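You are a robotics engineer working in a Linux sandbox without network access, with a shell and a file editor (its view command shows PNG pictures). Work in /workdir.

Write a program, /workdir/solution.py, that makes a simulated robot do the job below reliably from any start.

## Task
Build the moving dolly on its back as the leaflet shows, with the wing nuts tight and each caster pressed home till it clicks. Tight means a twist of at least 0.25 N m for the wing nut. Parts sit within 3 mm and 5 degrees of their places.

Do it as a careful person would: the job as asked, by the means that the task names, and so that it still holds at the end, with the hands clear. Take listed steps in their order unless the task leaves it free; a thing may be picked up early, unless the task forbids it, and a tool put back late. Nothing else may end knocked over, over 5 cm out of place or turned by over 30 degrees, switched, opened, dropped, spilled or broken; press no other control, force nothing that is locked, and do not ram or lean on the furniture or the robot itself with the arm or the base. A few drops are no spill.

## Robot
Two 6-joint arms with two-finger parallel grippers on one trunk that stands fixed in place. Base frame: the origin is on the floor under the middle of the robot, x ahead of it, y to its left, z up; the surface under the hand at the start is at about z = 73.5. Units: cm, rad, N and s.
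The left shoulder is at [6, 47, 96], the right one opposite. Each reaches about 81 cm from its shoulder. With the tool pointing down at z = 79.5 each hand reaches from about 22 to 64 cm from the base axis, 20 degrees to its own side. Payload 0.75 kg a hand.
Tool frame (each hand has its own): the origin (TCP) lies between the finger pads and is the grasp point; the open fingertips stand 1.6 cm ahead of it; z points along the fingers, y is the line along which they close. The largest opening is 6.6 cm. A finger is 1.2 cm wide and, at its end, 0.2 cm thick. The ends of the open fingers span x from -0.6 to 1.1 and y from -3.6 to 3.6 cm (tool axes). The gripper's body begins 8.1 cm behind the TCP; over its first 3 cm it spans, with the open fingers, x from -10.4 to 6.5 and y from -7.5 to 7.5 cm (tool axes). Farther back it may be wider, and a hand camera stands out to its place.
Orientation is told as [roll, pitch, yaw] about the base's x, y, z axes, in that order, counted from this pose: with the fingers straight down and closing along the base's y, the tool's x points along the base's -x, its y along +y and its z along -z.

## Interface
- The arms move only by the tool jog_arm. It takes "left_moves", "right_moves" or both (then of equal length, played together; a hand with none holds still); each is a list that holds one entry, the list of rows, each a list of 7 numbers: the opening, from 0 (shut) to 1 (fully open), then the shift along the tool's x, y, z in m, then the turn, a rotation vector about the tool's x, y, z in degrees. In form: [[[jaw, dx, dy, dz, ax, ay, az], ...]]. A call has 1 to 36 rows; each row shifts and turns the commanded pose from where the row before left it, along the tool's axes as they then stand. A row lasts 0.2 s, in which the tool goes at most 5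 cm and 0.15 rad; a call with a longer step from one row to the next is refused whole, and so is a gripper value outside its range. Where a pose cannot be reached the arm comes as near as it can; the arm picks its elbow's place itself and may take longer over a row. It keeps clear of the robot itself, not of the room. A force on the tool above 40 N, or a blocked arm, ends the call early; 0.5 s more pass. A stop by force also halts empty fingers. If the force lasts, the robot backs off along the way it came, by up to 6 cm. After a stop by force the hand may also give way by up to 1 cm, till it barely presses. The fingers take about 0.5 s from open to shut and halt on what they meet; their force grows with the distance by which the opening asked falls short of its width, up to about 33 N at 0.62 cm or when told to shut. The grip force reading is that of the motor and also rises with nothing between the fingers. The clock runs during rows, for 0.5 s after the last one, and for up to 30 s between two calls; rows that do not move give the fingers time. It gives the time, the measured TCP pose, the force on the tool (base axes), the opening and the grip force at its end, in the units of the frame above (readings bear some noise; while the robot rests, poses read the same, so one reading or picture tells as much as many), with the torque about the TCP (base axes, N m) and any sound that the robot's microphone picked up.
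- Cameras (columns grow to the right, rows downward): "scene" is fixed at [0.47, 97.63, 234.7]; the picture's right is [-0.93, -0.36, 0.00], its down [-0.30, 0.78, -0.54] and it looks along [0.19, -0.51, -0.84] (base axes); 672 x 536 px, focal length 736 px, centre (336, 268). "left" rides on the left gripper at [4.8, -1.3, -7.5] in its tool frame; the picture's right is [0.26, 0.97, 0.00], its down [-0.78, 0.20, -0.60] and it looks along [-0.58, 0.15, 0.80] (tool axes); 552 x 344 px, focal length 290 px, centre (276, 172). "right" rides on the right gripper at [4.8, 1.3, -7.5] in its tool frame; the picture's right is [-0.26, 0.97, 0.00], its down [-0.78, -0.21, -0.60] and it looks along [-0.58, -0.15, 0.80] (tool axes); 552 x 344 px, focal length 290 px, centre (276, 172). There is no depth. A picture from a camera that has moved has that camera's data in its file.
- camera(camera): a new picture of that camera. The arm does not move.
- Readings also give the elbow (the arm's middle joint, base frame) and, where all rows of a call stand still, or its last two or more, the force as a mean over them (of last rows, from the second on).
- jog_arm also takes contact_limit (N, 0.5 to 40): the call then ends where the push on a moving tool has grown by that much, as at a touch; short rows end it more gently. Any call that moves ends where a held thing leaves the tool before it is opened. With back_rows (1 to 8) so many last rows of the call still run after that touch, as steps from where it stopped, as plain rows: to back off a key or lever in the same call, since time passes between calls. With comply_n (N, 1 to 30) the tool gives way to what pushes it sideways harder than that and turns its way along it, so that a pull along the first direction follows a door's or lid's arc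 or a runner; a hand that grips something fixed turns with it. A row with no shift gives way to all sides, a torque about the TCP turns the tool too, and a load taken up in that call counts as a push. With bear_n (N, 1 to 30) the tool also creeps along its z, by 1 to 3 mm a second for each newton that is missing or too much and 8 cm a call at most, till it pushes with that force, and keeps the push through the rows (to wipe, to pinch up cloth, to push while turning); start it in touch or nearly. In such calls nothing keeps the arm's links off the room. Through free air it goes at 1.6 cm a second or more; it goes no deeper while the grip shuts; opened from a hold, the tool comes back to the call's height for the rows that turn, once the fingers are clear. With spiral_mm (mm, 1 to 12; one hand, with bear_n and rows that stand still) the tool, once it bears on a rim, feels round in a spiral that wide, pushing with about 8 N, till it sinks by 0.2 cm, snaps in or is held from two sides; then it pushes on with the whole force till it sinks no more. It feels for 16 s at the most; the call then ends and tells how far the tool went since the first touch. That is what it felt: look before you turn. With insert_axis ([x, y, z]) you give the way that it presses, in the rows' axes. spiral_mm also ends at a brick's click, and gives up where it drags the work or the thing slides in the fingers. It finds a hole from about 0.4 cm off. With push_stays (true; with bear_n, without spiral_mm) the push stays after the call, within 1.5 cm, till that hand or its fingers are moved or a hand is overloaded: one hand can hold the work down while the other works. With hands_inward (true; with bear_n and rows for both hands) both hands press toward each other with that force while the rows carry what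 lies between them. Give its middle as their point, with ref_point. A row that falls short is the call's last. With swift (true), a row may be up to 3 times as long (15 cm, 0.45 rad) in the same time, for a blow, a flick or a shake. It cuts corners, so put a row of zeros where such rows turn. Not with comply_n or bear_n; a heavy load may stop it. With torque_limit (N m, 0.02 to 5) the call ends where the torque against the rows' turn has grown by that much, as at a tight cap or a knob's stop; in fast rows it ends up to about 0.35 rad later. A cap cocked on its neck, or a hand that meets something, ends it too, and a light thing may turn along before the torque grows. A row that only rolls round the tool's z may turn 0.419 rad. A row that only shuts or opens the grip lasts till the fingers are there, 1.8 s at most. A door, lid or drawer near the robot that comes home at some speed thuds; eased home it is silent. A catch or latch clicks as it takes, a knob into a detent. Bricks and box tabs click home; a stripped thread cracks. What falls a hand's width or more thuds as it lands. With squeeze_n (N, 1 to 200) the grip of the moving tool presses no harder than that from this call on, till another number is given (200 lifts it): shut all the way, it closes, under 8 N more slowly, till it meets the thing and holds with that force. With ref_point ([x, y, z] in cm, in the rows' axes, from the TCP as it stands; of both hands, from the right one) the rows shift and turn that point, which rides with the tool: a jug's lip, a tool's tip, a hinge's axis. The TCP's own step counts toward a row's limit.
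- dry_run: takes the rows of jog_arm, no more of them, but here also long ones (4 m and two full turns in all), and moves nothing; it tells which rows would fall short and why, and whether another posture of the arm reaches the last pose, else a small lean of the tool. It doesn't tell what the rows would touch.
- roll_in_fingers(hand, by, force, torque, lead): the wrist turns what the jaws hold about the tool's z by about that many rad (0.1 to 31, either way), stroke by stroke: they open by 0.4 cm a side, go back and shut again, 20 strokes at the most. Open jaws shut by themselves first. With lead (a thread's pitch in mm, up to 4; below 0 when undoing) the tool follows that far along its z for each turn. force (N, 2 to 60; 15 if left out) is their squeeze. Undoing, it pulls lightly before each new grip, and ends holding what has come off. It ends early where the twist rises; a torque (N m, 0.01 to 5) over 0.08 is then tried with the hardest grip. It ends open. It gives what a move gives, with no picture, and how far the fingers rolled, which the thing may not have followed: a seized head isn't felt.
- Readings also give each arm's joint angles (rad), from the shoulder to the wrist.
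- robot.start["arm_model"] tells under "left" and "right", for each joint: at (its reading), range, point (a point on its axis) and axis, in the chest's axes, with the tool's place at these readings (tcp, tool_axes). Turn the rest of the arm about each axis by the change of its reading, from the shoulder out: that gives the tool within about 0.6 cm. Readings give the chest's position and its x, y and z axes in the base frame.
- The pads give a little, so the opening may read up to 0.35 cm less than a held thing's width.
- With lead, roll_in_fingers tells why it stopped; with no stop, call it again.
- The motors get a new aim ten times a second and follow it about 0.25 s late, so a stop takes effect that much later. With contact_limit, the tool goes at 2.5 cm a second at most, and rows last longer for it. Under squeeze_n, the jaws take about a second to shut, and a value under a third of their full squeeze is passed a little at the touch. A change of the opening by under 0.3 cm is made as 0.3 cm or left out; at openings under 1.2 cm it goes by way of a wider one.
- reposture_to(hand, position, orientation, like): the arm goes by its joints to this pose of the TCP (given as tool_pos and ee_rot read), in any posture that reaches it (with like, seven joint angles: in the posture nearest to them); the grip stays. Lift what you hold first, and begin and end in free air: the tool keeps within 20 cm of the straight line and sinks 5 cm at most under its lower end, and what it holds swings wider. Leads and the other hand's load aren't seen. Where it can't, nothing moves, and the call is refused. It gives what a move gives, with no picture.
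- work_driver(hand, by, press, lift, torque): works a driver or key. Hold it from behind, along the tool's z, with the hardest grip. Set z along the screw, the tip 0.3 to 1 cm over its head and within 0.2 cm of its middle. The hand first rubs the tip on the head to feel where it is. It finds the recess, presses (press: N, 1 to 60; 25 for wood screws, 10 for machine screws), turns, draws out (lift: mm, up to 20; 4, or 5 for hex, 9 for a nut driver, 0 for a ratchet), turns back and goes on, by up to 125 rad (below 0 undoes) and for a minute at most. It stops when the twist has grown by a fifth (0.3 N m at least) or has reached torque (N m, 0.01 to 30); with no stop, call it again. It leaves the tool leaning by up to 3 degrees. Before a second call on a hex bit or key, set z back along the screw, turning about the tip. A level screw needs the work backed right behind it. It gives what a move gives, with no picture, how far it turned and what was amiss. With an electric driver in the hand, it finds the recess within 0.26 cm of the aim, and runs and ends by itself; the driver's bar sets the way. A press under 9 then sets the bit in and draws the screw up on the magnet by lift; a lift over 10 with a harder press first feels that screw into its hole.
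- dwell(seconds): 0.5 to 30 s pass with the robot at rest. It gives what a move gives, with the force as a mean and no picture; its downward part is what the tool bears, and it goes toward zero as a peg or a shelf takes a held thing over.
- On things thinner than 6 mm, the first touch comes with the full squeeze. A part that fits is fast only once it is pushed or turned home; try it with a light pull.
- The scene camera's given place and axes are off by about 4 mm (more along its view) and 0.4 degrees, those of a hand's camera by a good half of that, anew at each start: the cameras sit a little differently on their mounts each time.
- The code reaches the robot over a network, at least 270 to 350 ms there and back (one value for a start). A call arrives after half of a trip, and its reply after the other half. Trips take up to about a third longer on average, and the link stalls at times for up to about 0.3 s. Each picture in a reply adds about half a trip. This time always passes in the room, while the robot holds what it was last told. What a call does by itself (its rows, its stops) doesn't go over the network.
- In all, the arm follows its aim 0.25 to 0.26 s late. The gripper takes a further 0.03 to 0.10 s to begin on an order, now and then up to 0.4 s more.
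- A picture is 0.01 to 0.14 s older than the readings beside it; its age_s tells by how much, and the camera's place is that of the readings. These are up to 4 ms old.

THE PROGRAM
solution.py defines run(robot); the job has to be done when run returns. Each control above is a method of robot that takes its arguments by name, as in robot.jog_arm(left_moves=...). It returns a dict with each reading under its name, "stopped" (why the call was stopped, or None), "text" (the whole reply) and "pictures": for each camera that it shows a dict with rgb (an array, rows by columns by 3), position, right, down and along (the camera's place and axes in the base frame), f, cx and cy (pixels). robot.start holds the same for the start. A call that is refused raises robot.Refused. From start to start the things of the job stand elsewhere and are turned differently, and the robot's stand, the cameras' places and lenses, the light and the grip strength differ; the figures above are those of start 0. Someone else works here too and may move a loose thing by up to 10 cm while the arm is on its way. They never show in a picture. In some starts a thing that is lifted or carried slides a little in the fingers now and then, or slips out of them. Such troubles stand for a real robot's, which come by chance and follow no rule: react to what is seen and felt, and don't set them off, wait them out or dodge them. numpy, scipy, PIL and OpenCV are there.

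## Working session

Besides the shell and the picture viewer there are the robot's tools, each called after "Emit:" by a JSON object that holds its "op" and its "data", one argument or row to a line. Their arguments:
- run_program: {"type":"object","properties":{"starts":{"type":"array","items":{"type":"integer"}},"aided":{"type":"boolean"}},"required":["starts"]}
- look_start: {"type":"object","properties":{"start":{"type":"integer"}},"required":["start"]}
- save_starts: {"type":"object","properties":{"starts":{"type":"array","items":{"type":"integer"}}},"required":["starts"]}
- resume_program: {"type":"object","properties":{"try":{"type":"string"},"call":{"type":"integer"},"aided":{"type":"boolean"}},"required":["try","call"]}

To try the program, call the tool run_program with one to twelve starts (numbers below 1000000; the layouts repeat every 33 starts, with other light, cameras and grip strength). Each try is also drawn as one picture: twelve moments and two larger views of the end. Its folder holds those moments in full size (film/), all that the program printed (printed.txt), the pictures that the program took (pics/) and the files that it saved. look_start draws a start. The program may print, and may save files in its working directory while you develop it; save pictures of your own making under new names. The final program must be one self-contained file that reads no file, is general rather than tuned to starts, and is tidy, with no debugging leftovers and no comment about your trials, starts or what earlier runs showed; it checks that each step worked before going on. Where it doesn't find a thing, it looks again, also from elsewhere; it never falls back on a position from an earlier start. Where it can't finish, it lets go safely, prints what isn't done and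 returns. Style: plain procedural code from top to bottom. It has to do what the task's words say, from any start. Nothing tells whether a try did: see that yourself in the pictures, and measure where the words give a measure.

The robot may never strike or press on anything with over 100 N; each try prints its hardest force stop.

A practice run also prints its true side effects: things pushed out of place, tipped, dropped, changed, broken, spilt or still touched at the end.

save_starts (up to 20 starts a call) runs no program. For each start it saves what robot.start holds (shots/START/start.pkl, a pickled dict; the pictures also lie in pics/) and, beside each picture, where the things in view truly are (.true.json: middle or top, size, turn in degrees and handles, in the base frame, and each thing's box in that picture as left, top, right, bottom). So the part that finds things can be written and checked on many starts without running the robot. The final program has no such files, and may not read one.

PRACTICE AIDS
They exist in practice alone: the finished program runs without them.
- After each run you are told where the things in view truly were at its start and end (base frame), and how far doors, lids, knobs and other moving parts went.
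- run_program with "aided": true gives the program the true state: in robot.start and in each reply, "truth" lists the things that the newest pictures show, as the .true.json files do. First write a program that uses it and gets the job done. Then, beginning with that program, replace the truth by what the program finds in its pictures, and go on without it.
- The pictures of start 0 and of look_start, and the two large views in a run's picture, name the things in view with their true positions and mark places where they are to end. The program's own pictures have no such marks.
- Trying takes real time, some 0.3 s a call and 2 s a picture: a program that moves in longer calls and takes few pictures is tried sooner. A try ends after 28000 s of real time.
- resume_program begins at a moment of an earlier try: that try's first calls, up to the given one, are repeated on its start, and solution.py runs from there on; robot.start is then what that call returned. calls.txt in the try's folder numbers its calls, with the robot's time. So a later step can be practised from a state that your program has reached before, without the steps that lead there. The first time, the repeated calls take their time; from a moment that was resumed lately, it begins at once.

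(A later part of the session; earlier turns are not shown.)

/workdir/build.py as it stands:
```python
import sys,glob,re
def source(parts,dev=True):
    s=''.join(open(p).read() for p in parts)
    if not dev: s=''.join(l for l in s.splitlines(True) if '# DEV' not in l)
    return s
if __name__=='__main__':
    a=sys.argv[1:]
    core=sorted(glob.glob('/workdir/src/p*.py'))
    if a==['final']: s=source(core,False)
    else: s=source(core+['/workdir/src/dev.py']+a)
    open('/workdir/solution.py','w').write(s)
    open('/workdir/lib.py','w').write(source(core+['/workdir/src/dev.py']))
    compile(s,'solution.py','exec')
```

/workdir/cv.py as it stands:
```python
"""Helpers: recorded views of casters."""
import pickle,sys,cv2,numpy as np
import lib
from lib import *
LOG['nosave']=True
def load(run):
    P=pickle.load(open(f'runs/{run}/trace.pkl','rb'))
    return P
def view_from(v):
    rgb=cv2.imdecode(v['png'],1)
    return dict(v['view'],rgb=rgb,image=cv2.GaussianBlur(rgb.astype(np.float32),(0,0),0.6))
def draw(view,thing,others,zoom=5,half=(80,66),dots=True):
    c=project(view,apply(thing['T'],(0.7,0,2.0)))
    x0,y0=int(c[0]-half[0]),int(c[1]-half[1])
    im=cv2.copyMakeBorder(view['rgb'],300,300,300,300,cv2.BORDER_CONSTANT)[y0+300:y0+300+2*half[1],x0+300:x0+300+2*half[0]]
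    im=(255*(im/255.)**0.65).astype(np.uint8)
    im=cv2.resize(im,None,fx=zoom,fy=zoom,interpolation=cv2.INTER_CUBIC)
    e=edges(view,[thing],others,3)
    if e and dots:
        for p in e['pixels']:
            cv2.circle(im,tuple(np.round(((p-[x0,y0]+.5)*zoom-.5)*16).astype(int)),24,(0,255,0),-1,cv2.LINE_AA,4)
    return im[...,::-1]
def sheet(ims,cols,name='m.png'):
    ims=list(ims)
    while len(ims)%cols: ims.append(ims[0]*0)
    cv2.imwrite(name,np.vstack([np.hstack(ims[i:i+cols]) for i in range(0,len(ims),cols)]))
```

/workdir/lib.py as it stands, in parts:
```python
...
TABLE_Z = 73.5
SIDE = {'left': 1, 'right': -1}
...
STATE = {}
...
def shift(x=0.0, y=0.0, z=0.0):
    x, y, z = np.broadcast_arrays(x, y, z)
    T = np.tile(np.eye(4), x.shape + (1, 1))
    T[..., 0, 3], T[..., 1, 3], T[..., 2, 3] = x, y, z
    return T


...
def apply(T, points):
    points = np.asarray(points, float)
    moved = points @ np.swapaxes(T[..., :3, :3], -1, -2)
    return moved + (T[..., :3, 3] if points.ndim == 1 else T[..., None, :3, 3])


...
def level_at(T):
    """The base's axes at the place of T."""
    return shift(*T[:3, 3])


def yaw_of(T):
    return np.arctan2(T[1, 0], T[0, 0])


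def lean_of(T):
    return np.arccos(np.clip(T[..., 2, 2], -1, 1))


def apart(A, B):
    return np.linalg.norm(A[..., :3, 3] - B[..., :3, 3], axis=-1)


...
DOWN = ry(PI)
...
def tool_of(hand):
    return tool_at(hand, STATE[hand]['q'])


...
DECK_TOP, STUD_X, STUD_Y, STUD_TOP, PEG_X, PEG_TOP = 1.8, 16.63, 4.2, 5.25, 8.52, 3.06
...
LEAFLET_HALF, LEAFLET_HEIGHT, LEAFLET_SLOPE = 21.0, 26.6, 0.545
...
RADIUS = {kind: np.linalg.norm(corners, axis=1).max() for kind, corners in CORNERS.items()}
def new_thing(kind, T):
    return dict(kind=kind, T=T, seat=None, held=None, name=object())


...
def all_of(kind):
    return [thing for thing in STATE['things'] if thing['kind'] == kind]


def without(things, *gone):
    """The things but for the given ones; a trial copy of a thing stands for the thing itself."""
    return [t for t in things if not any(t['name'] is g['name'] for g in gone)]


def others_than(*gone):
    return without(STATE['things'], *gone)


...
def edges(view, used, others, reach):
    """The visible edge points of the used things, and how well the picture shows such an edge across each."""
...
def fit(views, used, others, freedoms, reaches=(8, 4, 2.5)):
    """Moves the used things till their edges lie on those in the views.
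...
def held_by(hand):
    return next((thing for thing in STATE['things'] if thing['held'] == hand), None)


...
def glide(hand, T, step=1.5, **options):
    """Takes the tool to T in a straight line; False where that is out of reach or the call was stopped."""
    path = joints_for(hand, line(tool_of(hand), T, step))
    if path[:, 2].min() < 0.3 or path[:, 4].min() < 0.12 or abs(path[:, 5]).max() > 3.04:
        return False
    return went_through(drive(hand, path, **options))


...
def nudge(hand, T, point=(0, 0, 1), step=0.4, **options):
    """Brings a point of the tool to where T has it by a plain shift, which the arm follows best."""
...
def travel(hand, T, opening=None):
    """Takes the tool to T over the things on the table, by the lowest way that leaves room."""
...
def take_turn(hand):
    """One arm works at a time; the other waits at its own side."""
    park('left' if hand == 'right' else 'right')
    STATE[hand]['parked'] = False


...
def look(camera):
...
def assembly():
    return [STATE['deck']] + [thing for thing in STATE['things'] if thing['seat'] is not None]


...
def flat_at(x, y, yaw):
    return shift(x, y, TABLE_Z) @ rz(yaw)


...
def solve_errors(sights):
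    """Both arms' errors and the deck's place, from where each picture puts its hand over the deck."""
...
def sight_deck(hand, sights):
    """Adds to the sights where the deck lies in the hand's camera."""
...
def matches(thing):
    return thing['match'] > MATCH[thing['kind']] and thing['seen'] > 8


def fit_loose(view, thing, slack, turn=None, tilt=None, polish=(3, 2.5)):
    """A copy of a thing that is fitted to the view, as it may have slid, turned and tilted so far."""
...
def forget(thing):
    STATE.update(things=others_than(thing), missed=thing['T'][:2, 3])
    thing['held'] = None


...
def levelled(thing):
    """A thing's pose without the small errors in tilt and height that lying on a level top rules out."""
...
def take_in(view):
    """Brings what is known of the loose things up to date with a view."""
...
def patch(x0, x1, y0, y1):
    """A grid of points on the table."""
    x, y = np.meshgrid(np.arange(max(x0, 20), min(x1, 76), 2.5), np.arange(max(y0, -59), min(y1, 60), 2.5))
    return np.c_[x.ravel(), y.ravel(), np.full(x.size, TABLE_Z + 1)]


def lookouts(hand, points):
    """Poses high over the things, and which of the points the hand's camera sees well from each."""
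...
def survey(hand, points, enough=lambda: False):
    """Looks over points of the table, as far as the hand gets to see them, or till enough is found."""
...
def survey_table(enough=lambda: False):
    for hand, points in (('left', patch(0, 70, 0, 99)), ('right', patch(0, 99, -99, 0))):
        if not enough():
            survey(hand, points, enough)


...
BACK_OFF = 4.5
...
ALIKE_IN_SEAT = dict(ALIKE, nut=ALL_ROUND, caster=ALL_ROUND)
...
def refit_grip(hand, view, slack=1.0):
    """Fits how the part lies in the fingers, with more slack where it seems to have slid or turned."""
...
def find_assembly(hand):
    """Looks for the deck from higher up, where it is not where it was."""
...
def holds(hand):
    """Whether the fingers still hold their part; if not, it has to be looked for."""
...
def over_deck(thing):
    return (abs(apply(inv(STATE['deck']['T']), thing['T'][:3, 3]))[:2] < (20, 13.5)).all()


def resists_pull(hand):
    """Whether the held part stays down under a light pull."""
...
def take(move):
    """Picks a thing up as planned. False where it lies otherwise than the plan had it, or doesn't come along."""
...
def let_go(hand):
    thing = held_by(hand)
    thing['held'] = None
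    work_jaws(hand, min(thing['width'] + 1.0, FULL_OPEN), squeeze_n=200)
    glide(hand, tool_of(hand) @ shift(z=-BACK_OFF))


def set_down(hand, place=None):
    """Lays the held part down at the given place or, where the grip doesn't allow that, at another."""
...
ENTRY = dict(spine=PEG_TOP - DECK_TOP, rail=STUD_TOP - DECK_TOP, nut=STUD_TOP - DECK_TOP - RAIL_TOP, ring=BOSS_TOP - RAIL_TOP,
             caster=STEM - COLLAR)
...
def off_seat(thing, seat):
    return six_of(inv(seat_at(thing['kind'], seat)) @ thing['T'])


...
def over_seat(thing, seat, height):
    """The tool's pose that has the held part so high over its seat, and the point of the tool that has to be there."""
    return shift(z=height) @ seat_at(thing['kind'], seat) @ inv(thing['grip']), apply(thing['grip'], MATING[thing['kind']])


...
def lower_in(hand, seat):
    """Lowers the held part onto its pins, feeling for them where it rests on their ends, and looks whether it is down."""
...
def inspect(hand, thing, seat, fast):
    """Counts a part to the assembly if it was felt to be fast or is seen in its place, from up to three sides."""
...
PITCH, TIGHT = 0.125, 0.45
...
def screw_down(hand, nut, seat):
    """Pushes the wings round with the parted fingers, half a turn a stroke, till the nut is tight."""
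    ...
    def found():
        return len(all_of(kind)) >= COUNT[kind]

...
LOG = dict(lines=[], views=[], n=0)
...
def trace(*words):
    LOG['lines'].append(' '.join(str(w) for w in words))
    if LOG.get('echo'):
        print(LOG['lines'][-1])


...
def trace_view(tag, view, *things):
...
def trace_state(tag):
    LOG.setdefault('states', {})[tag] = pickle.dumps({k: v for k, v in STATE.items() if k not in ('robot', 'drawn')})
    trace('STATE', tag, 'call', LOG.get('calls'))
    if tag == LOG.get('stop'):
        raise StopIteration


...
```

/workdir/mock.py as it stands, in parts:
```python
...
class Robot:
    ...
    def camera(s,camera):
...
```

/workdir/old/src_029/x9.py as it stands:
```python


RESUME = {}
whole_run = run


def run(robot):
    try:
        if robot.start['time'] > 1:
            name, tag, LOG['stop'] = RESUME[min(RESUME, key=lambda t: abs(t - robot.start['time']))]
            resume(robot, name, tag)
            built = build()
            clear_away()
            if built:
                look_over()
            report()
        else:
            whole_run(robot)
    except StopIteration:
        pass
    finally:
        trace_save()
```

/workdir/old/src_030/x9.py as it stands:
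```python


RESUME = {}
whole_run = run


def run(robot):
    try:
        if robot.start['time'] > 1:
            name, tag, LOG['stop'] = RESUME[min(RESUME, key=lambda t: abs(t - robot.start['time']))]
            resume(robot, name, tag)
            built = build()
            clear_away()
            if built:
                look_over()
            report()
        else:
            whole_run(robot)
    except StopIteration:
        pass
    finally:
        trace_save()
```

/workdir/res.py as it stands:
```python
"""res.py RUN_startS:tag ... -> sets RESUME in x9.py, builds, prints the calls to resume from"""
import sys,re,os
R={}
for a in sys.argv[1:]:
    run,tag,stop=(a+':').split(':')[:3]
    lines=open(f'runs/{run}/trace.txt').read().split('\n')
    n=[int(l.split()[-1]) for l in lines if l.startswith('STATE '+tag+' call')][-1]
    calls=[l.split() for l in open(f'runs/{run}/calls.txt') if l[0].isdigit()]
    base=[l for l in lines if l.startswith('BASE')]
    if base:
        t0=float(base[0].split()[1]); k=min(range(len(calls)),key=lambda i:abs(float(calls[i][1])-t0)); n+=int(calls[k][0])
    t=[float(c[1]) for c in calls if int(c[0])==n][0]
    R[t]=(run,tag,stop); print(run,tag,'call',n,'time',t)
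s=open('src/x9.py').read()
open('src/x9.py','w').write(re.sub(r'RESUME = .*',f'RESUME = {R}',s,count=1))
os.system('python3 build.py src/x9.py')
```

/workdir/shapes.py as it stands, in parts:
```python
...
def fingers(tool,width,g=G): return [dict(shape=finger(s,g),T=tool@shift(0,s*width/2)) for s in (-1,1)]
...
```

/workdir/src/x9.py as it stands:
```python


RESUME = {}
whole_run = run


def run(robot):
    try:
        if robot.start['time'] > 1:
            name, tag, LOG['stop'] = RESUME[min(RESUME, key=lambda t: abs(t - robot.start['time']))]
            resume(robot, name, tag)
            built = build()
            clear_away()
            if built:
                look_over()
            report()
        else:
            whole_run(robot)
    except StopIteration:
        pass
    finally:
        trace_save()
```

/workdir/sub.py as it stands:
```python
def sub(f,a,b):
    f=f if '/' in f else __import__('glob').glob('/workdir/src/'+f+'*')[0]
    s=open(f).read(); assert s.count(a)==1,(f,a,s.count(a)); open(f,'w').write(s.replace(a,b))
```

```bash
cd /workdir; cat > /tmp/ed.py <<'E'
import sys; sys.path.insert(0,'/workdir')
from sub import sub
# deck seen by an uncalibrated hand
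sub('p6a','''def sight_deck(hand, sights):
    """Adds to the sights where the deck lies in the hand's camera."""
    view, deck = look(hand), STATE['deck']
    known = sum(s['hand'] == hand for s in sights)
    for spread, reaches in (([0.5] * 3 + [0.015] * 3, (20, 8, 4, 2.5)), ([1] * 3 + [0.04] * 3, (48, 12, 6, 3)),
                            ([2] * 3 + [0.06] * 3, (80, 24, 8, 3)))[known < 2:]:
        seen = dict(deck)
        doubt = fit([view], [seen], others_than(deck), [([seen], view['T'], spread)], reaches)
        trace_view('sight', view, seen)  # DEV
        if doubt is not None and seen['match'] > 0.72 and seen['seen'] > 50:
            doubt = doubt + np.diag([0.03] * 3 + [0.0012] * 3) ** 2
            sights.append(dict(hand=hand, q=view['q'], deck=inv(view['T']) @ seen['T'],
                               weight=np.linalg.cholesky(inv(doubt)).T))
            off = solve_errors(sights)
            trace('errors', off.round(1), STATE[hand]['errors'].round(3))  # DEV
            return True
    return False
''','''def sight_of(view, deck, rough):
    """Where the deck lies in a hand's camera whose own place is in doubt; None where it isn't seen well."""
    for spread, reaches in (([0.5] * 3 + [0.015] * 3, (20, 8, 4, 2.5)), ([1] * 3 + [0.04] * 3, (48, 12, 6, 3)),
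                            ([2] * 3 + [0.06] * 3, (80, 24, 8, 3)))[rough:]:
        seen = dict(deck)
        doubt = fit([view], [seen], others_than(deck), [([seen], view['T'], spread)], reaches)
        trace_view('sight', view, seen)  # DEV
        if doubt is not None and seen['match'] > 0.72 and seen['seen'] > 50:
            doubt = doubt + np.diag([0.03] * 3 + [0.0012] * 3) ** 2
            return dict(hand=view['camera'], q=view['q'], deck=inv(view['T']) @ seen['T'], weight=np.linalg.cholesky(inv(doubt)).T)
    return None
''')
sub('p6a','''    s, wanted = SIDE[hand], len(sights) + 8
''','''    s, before = SIDE[hand], len(sights)
''')
sub('p6a','''        sight_deck(hand, sights)
        if len(sights) == wanted:
            break
    return len(sights) > wanted - 4
''','''        sight = sight_of(look(hand), STATE['deck'], len(sights) < before + 2)
        if sight:
            sights.append(sight)
            solve_errors(sights)
            trace('errors', STATE[hand]['errors'].round(3))  # DEV
        if len(sights) == before + 8:
            break
    return len(sights) > before + 4
''')
sub('p6a','''    result = least_squares(misfit, np.zeros(33), max_nfev=40)
    values = start + result.x * spread
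''','''    values = start + least_squares(misfit, np.zeros(33), max_nfev=40).x * spread
''')
sub('p6a','''    return np.linalg.norm(result.fun[33:].reshape(-1, 6), axis=1)
''','')
sub('p6b','''            good = good and all(apart(best['T'], t['T']) > 2.4 for t in seated)
''','''            good = good and all(apart(best['T'], t['T']) > (1.1 if kind == 'ring' else 2.4) for t in seated)
            if kind == 'deck' and view['camera'] in SIDE:
                good = good or sight_of(view, best, True) is not None
''')
# the leaflet
sub('p6b','''        if share > 0.2 and apart(thing['T'], view['T']) < 45 + RADIUS[thing['kind']]:
            thing['T'] = levelled(thing)
            trial = fit_loose(view, thing, 1.5 if thing['kind'] == 'leaflet' else 0.6)
''','''        if share > 0.2 and apart(thing['T'], view['T']) < 45 + RADIUS[thing['kind']] and thing['kind'] != 'leaflet':
            thing['T'] = levelled(thing)
            trial = fit_loose(view, thing, 0.6)
''')
sub('p6b',''' and share > max(trial['match'] + 0.15, 0.4) and thing['kind'] != 'leaflet':''',''' and share > max(trial['match'] + 0.15, 0.4):''')
sub('p6b','''def survey(hand, points, enough=lambda: False):
    """Looks over points of the table, as far as the hand gets to see them, or till enough is found."""
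    take_turn(hand)
    poses, sees = lookouts(hand, points)
    unseen = sees.any(axis=0)
''','''def survey(hand, points, enough=lambda: False):
    """Looks over points of the table, as far as the hand gets to see them, or till enough is found. Returns the views."""
    take_turn(hand)
    poses, sees = lookouts(hand, points)
    unseen, views = sees.any(axis=0), []
''')
sub('p6b','''        take_in(look(hand))
        unseen &= ~sees[k]
''','''        views.append(look(hand))
        take_in(views[-1])
        unseen &= ~sees[k]
    return views
''')
sub('p6b','''    for hand, points in (('left', patch(0, 70, 0, 99)), ('right', patch(0, 99, -99, 0))):
        if not enough():
            survey(hand, points, enough)
''','''    halves = (('left', patch(0, 70, 0, 99)), ('right', patch(0, 99, -99, 0)))
    return [view for hand, points in halves if not enough() for view in survey(hand, points, enough)]


def place_leaflet(views):
    """Fits the leaflet, which the hands have to keep off, to many views at once: a single one seldom shows its ends."""
    others = others_than(*all_of('leaflet'))

    def fitted(T):
        trial = new_thing('leaflet', T)
        fit(views, [trial], others, [([trial], level_at(T), [1.5, 1.5, 0.05, 0.005, 0.005, 0.08])], (30, 10, 4))
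        return trial

    x, y = STATE['deck']['T'][:2, 3]
    best = max((fitted(flat_at(x + far, y + side, 0)) for far in range(15, 31, 3) for side in (-6, 2, 10)), key=merit)
    best = max((fitted(best['T'] @ shift(y=slide)) for slide in range(-18, 19, 3)), key=merit)
    trace('leaflet', best['T'][:3, 3], 'match %.2f seen %.0f' % (best['match'], best['seen']))  # DEV
    if matches(best):
        STATE['things'] = others + [best]
''')
sub('p9','''    survey_table()
    survey_table(all_found)
''','''    place_leaflet(survey_table())
    survey_table(all_found)
''')
sub('p8','''np.radians([0, 12, -12, 24, -24, 36, -36])''','''np.radians([0, 12, -12, 24, -24, 36, -36, 48, -48])''')
E
python3 /tmp/ed.py && python3 res.py && cat > t_leaf.py <<'E'
from cv import *
import glob
for run in sorted(glob.glob('runs/03[0-2]_start*'))[int(sys.argv[1])::2]:
    run=run[5:]; P=load(run)
    if not P['states']: continue
    STATE.update(pickle.loads(P['states']['surveyed']))
    old=all_of('leaflet'); n0=[int(l.split()[1]) for l in open(f'runs/{run}/trace.txt').read().split('STATE surveyed')[0].split('\n') if l.startswith('view ')][-1]
    views=[view_from(v) for v in P['views'] if v['n']<=n0 and v['tag']=='take_in']
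    t0=time.time(); place_leaflet(views); L=all_of('leaflet')
    print(run,'deck',STATE['deck']['T'][:2,3].round(1),'believed',[o['T'][:2,3].round(1) for o in old],LOG['lines'][-1],['%.0f'%np.degrees(yaw_of(l['T'])) for l in L],'%.0fs'%(time.time()-t0),flush=True)
E
python3 t_leaf.py 0 > /tmp/l0.txt & python3 t_leaf.py 1 > /tmp/l1.txt; wait; sort /tmp/l0.txt /tmp/l1.txt
```

```text
030_start43 deck [42.7  2.5] believed [array([64. ,  4.6])] leaflet [63.59  4.11 73.5 ] match 0.89 seen 237 ['-8'] 5s
030_start51 deck [44.8  6.5] believed [array([63.5,  3.7])] leaflet [63.55  3.54 73.5 ] match 0.83 seen 226 ['-0'] 6s
030_start53 deck [42.4  0.5] believed [array([62.2,  2.5])] leaflet [62.    2.61 73.59] match 0.91 seen 359 ['9'] 6s
030_start58 deck [40.9  4.8] believed [array([64.2,  9.7])] leaflet [64.18  9.66 73.57] match 0.91 seen 280 ['8'] 6s
031_start106 deck [39.7  0.8] believed [array([58.7,  7. ])] leaflet [58.86  7.07 73.54] match 0.78 seen 341 ['6'] 6s
031_start34 deck [41.1  2.3] believed [array([63. ,  5.2])] leaflet [63.22  5.34 73.48] match 0.83 seen 252 ['3'] 5s
031_start35 deck [43.   0.1] believed [array([63.1,  1. ])] leaflet [63.13  0.9  73.53] match 0.80 seen 300 ['1'] 6s
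031_start37 deck [41.3 10.2] believed [array([60.3, 19.7])] leaflet [60.55 19.67 73.54] match 0.76 seen 295 ['0'] 6s
031_start38 deck [44.5  2.2] believed [array([64.4, 13.3])] leaflet [64.51 14.03 73.5 ] match 0.75 seen 188 ['-6'] 5s
031_start39 deck [43.4 10.4] believed [array([64.2, 11.8])] leaflet [64.3  11.72 73.53] match 0.77 seen 299 ['-8'] 6s
031_start61 deck [43.1 15.5] believed [array([62.5, 14.3])] leaflet [62.4  14.17 73.62] match 0.78 seen 384 ['3'] 7s
031_start98 deck [48.5  7.9] believed [array([65.6,  6.4])] leaflet [65.97  6.38 73.5 ] match 0.85 seen 277 ['-4'] 5s
032_start41 deck [42.3 -1.4] believed [array([59.6,  8.3])] leaflet [59.14  8.88 73.54] match 0.81 seen 322 ['-6'] 6s
032_start42 deck [42.4  5.9] believed [array([63.1,  8.8])] leaflet [63.27  8.58 73.56] match 0.78 seen 395 ['-6'] 7s
032_start46 deck [42.6  2.3] believed [array([61.4, -7.4])] leaflet [61.68  3.07 73.56] match 0.81 seen 413 ['3'] 8s
032_start47 deck [41.6  9.4] believed [] leaflet [59.89  4.01 73.51] match 0.62 seen 229 ['-5'] 5s
032_start49 deck [44.  11.4] believed [array([60.6, 14.1])] leaflet [60.72 14.   73.56] match 0.81 seen 377 ['-1'] 7s
032_start54 deck [43.8  6.3] believed [array([65.8,  3.5])] leaflet [65.59  3.84 73.58] match 0.72 seen 348 ['5'] 6s
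032_start55 deck [49.7  0.9] believed [array([68., -0.])] leaflet [68.17  0.16 73.52] match 0.84 seen 321 ['-2'] 6s
032_start56 deck [48.6 -0.4] believed [array([68. ,  0.2])] leaflet [68.    0.44 73.59] match 0.85 seen 357 ['5'] 6s
032_start59 deck [42.   4.4] believed [] leaflet [58.48 -1.17 73.55] match 0.86 seen 267 ['-0'] 5s
032_start60 deck [43.4 -0.1] believed [array([62.4,  3.4])] leaflet [62.22  2.54 73.54] match 0.85 seen 289 ['-6'] 6s
032_start62 deck [41.   3.9] believed [array([61.1,  4.2])] leaflet [61.36  4.44 73.48] match 0.75 seen 280 ['4'] 3s
```

```bash
cd /workdir; cat > /tmp/ed.py <<'E'
import sys; sys.path.insert(0,'/workdir')
from sub import sub
sub('p6b','''    if matches(best):
        STATE['things'] = others + [best]
''','''    if best['match'] > 0.5:
        places = [apply(inv(best['T']), thing['T'][:3, 3]) for thing in others]
        printed = [thing for thing, (x, y, _) in zip(others, places) if x > 0 and abs(y) < LEAFLET_HALF]
        STATE['things'] = without(others, *printed) + [best]
''')
sub('p8','''def take(move):
    """Picks a thing up as planned. False where it lies otherwise than the plan had it, or doesn't come along."""
''','''def take(move):
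    """Shuts the fingers on a thing as planned. False where it lies otherwise than the plan had it, or isn't felt."""
''')
sub('p8','''    if not holds(hand):
        return False
    if over_deck(thing) and thing['T'][2, 3] > TABLE_Z + DECK_TOP + 2.4 and resists_pull(hand):
        let_go(hand)
        forget(thing)
        find_assembly(hand)
        return False
    glide(hand, shift(z=BACK_OFF) @ tool_of(hand))
''','''    return holds(hand)


def is_caught(hand):
    """Whether the part just taken is fast on the assembly."""
    thing = held_by(hand)
    return over_deck(thing) and thing['T'][2, 3] > TABLE_Z + DECK_TOP + 2.4 and resists_pull(hand)


def lift(hand):
    """Lifts the part just taken and looks how it lies in the fingers. False where it doesn't come along."""
    thing = held_by(hand)
    glide(hand, shift(z=BACK_OFF) @ tool_of(hand))
''')
sub('p8','''def line_up(hand, seat):
''','''def askew(thing):
    """Whether a nut has turned or slid so far in the fingers that the wrist can't spin it on its stud."""
    return thing['kind'] == 'nut' and (lean_of(thing['grip'] @ DOWN) > 0.15 or np.hypot(*thing['grip'][:2, 3]) > 0.5)


def line_up(hand, seat):
''')
sub('p8','''    if np.isinf(costs.min()) or not travel(hand, over_seat''','''    if np.isinf(costs.min()) or askew(thing) or not travel(hand, over_seat''')
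sub('p8','''        if not refit_grip(hand, view, slack * 2):
''','''        if not refit_grip(hand, view, slack * 2) or askew(thing):
''')
sub('p8','''    nudge(hand, *over_seat(thing, seat, entry - 0.4), 0.2, touching=True)
    remedies''','''    if off_seat(thing, seat)[2] > entry - 0.4:
        nudge(hand, *over_seat(thing, seat, entry - 0.4), 0.2, touching=True)
    remedies''')
sub('p8','''    height, tight, nut['held'] = ENTRY['nut'] - PITCH / 2, False, None
''','''    height, tight, nut['held'] = min(ENTRY['nut'] - PITCH / 2, off_seat(nut, seat)[2] + 0.15), False, None
''')
sub('p9','''    """Takes the held part to its seat and makes it fast there. True once it is seen to sit."""
    thing = held_by(hand)
    kind, turned = thing['kind'], None
''','''    """Takes the held part to its seat and makes it fast there. True once it is seen to sit."""
    thing = held_by(hand)
    kind = thing['kind']
''')
sub('p9','''(hand, turned):
            break
        if not holds(hand):
''','''(hand, turned):
            return make_fast(hand, turned)
        if not holds(hand):
''')
sub('p9','''    else:
        set_down(hand)
        return False
    trace_state('%s%d in' % (kind, len(assembly())))  # DEV
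    if kind == 'nut':
        fast = screw_down(hand, thing, turned)
''','''    set_down(hand)
    return False


def put_in_caught(hand, seat):
    """Goes on with a held part that is already caught on its seat; one that is caught elsewhere is left there."""
    thing = held_by(hand)
    turned = min(seat @ ALIKE_IN_SEAT[thing['kind']], key=lambda s: np.linalg.norm(off_seat(thing, s)[3:]))
    trace('CAUGHT', off_seat(thing, turned))  # DEV
    if np.hypot(*off_seat(thing, turned)[:2]) < 0.75 and (thing['kind'] == 'nut' or lower_in(hand, turned)):
        return make_fast(hand, turned)
    if holds(hand):
        let_go(hand)
        forget(thing)
    find_assembly(hand)
    return False


def make_fast(hand, seat):
    """Screws down, presses home or lets go of the part that is held in its seat. True once it is seen to sit."""
    thing = held_by(hand)
    kind = thing['kind']
    trace_state('%s%d in' % (kind, len(assembly())))  # DEV
    if kind == 'nut':
        fast = screw_down(hand, thing, seat)
''')
sub('p9','''    if not inspect(hand, thing, turned, fast):''','''    if not inspect(hand, thing, seat, fast):''')
sub('p9','''        elif not take(move):
            mishaps += 1
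''','''        elif not take(move):
            mishaps += 1
        elif is_caught(move['hand']):
            if put_in_caught(move['hand'], seat):
                return True
            mishaps += 1
        elif not lift(move['hand']):
            mishaps += 1
''')
sub('p9','''    for _ in range(24):
        if mishaps:  # DEV''','''    for _ in range(32):
        if mishaps:  # DEV''')
sub('p9','''        if mishaps > 10:''','''        if mishaps > 15:''')
sub('p9','''if mishaps == 4 else None''','''if mishaps in (4, 9) else None''')
E
python3 /tmp/ed.py && python3 res.py; cat res.py; cat > /tmp/v.py <<'E'
import sys; sys.path.insert(0,'/workdir')
from cv import *
run='032_start47';P=load(run)
STATE.update(pickle.loads(P['states']['surveyed']))
n0=[int(l.split()[1]) for l in open(f'runs/{run}/trace.txt').read().split('STATE surveyed')[0].split('\n') if l.startswith('view ')][-1]
views=[view_from(v) for v in P['views'] if v['n']<=n0 and v['tag']=='take_in']
place_leaflet(views); L=all_of('leaflet')[0]; print(LOG['lines'][-1])
ims=[]
for v in views:
    e=edges(v,[L],others_than(L),3)
    if e and len(e['pixels'])>12:
        im=v['rgb'].copy()
        for p in e['pixels']: cv2.circle(im,tuple(p.round().astype(int)),2,(0,255,0),-1)
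        ims.append(im[...,::-1])
sheet(ims[:9],3)
E
python3 /tmp/v.py
```

```text
"""res.py RUN_startS:tag ... -> sets RESUME in x9.py, builds, prints the calls to resume from"""
import sys,re,os
R={}
for a in sys.argv[1:]:
    run,tag,stop=(a+':').split(':')[:3]
    lines=open(f'runs/{run}/trace.txt').read().split('\n')
    n=[int(l.split()[-1]) for l in lines if l.startswith('STATE '+tag+' call')][-1]
    calls=[l.split() for l in open(f'runs/{run}/calls.txt') if l[0].isdigit()]
    base=[l for l in lines if l.startswith('BASE')]
    if base:
        t0=float(base[0].split()[1]); k=min(range(len(calls)),key=lambda i:abs(float(calls[i][1])-t0)); n+=int(calls[k][0])
    t=[float(c[1]) for c in calls if int(c[0])==n][0]
    R[t]=(run,tag,stop); print(run,tag,'call',n,'time',t)
s=open('src/x9.py').read()
open('src/x9.py','w').write(re.sub(r'RESUME = .*',f'RESUME = {R}',s,count=1))
os.system('python3 build.py src/x9.py')
leaflet [59.99  4.85 73.5 ] match 0.73 seen 226
```

View /workdir/m.png

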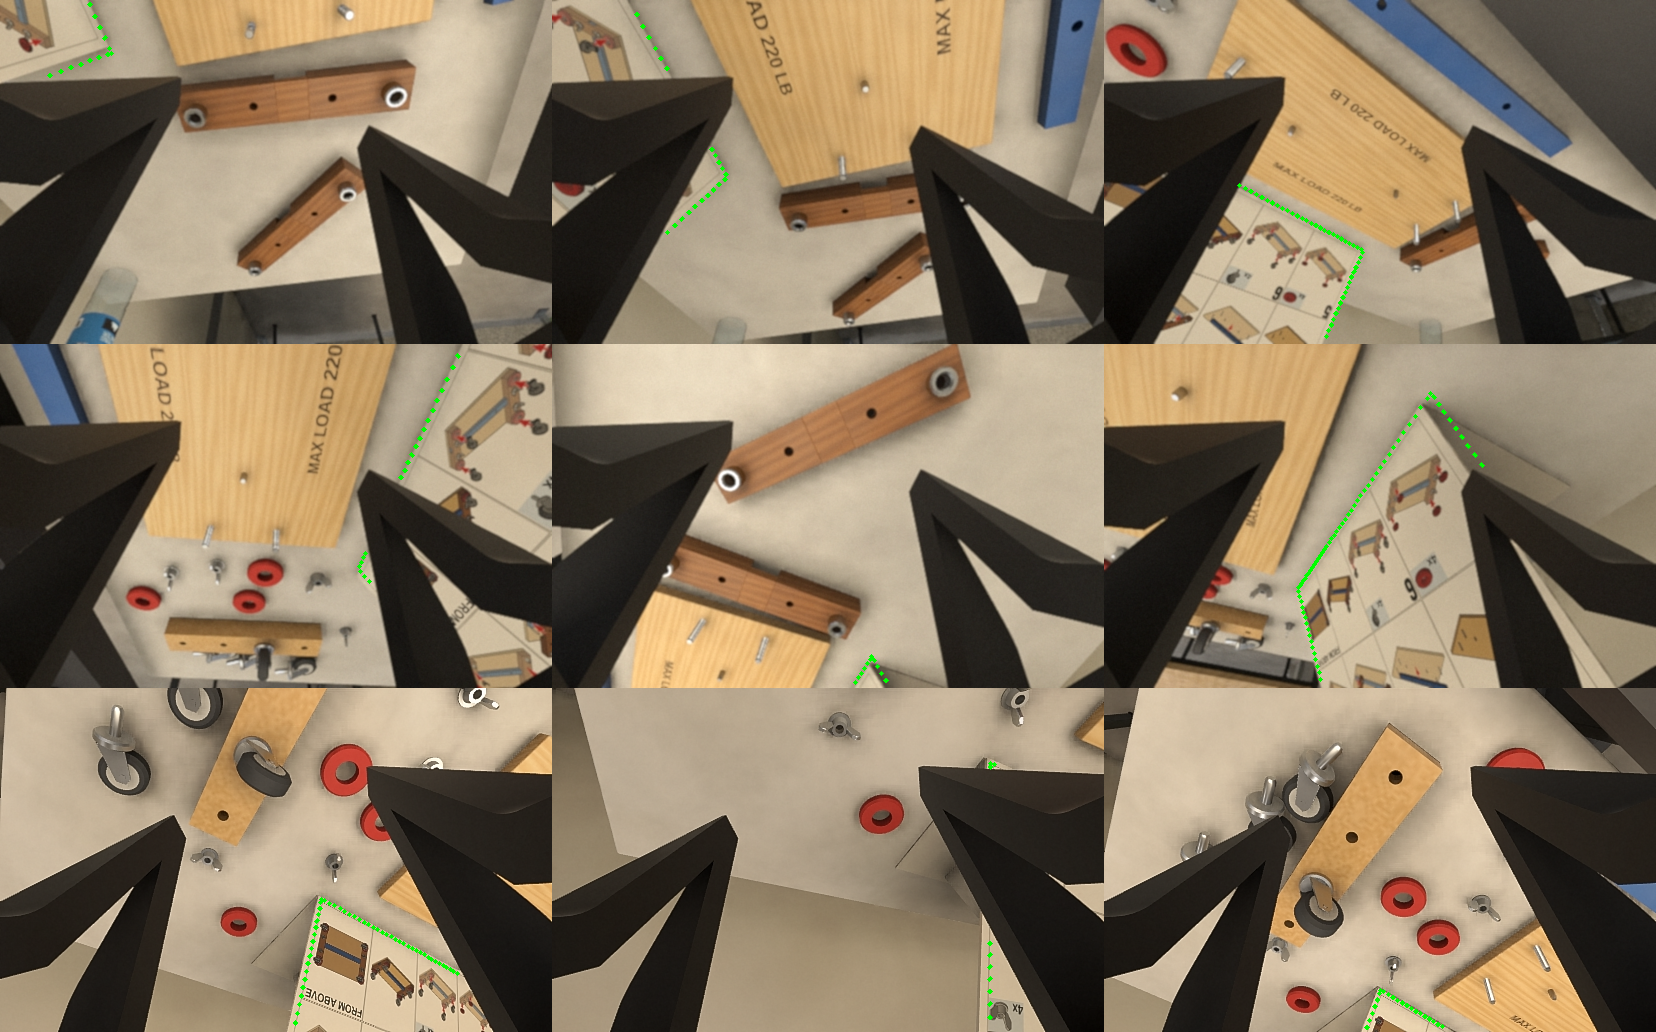

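```bash
cd /workdir && cp -r src old/src_033 && python3 res.py && wc -l src/*.py solution.py && python3 -m pyflakes solution.py | head
```

```text
    97 src/dev.py
   150 src/p1_geometry.py
   165 src/p2_shapes.py
   172 src/p3_vision.py
    88 src/p4_room.py
   263 src/p5_moves.py
   130 src/p6a_looks.py
   378 src/p6b_finding.py
   220 src/p7_plans.py
   578 src/p8_skills.py
   215 src/p9_job.py
    55 src/x1.py
    96 src/x2.py
    54 src/x3.py
    48 src/x4.py
    22 src/x5.py
    38 src/x6.py
    46 src/x7.py
     7 src/x8.py
    22 src/x9.py
    27 src/xlib.py
  2478 solution.py
  5349 total
python3.13: No module named pyflakes
```

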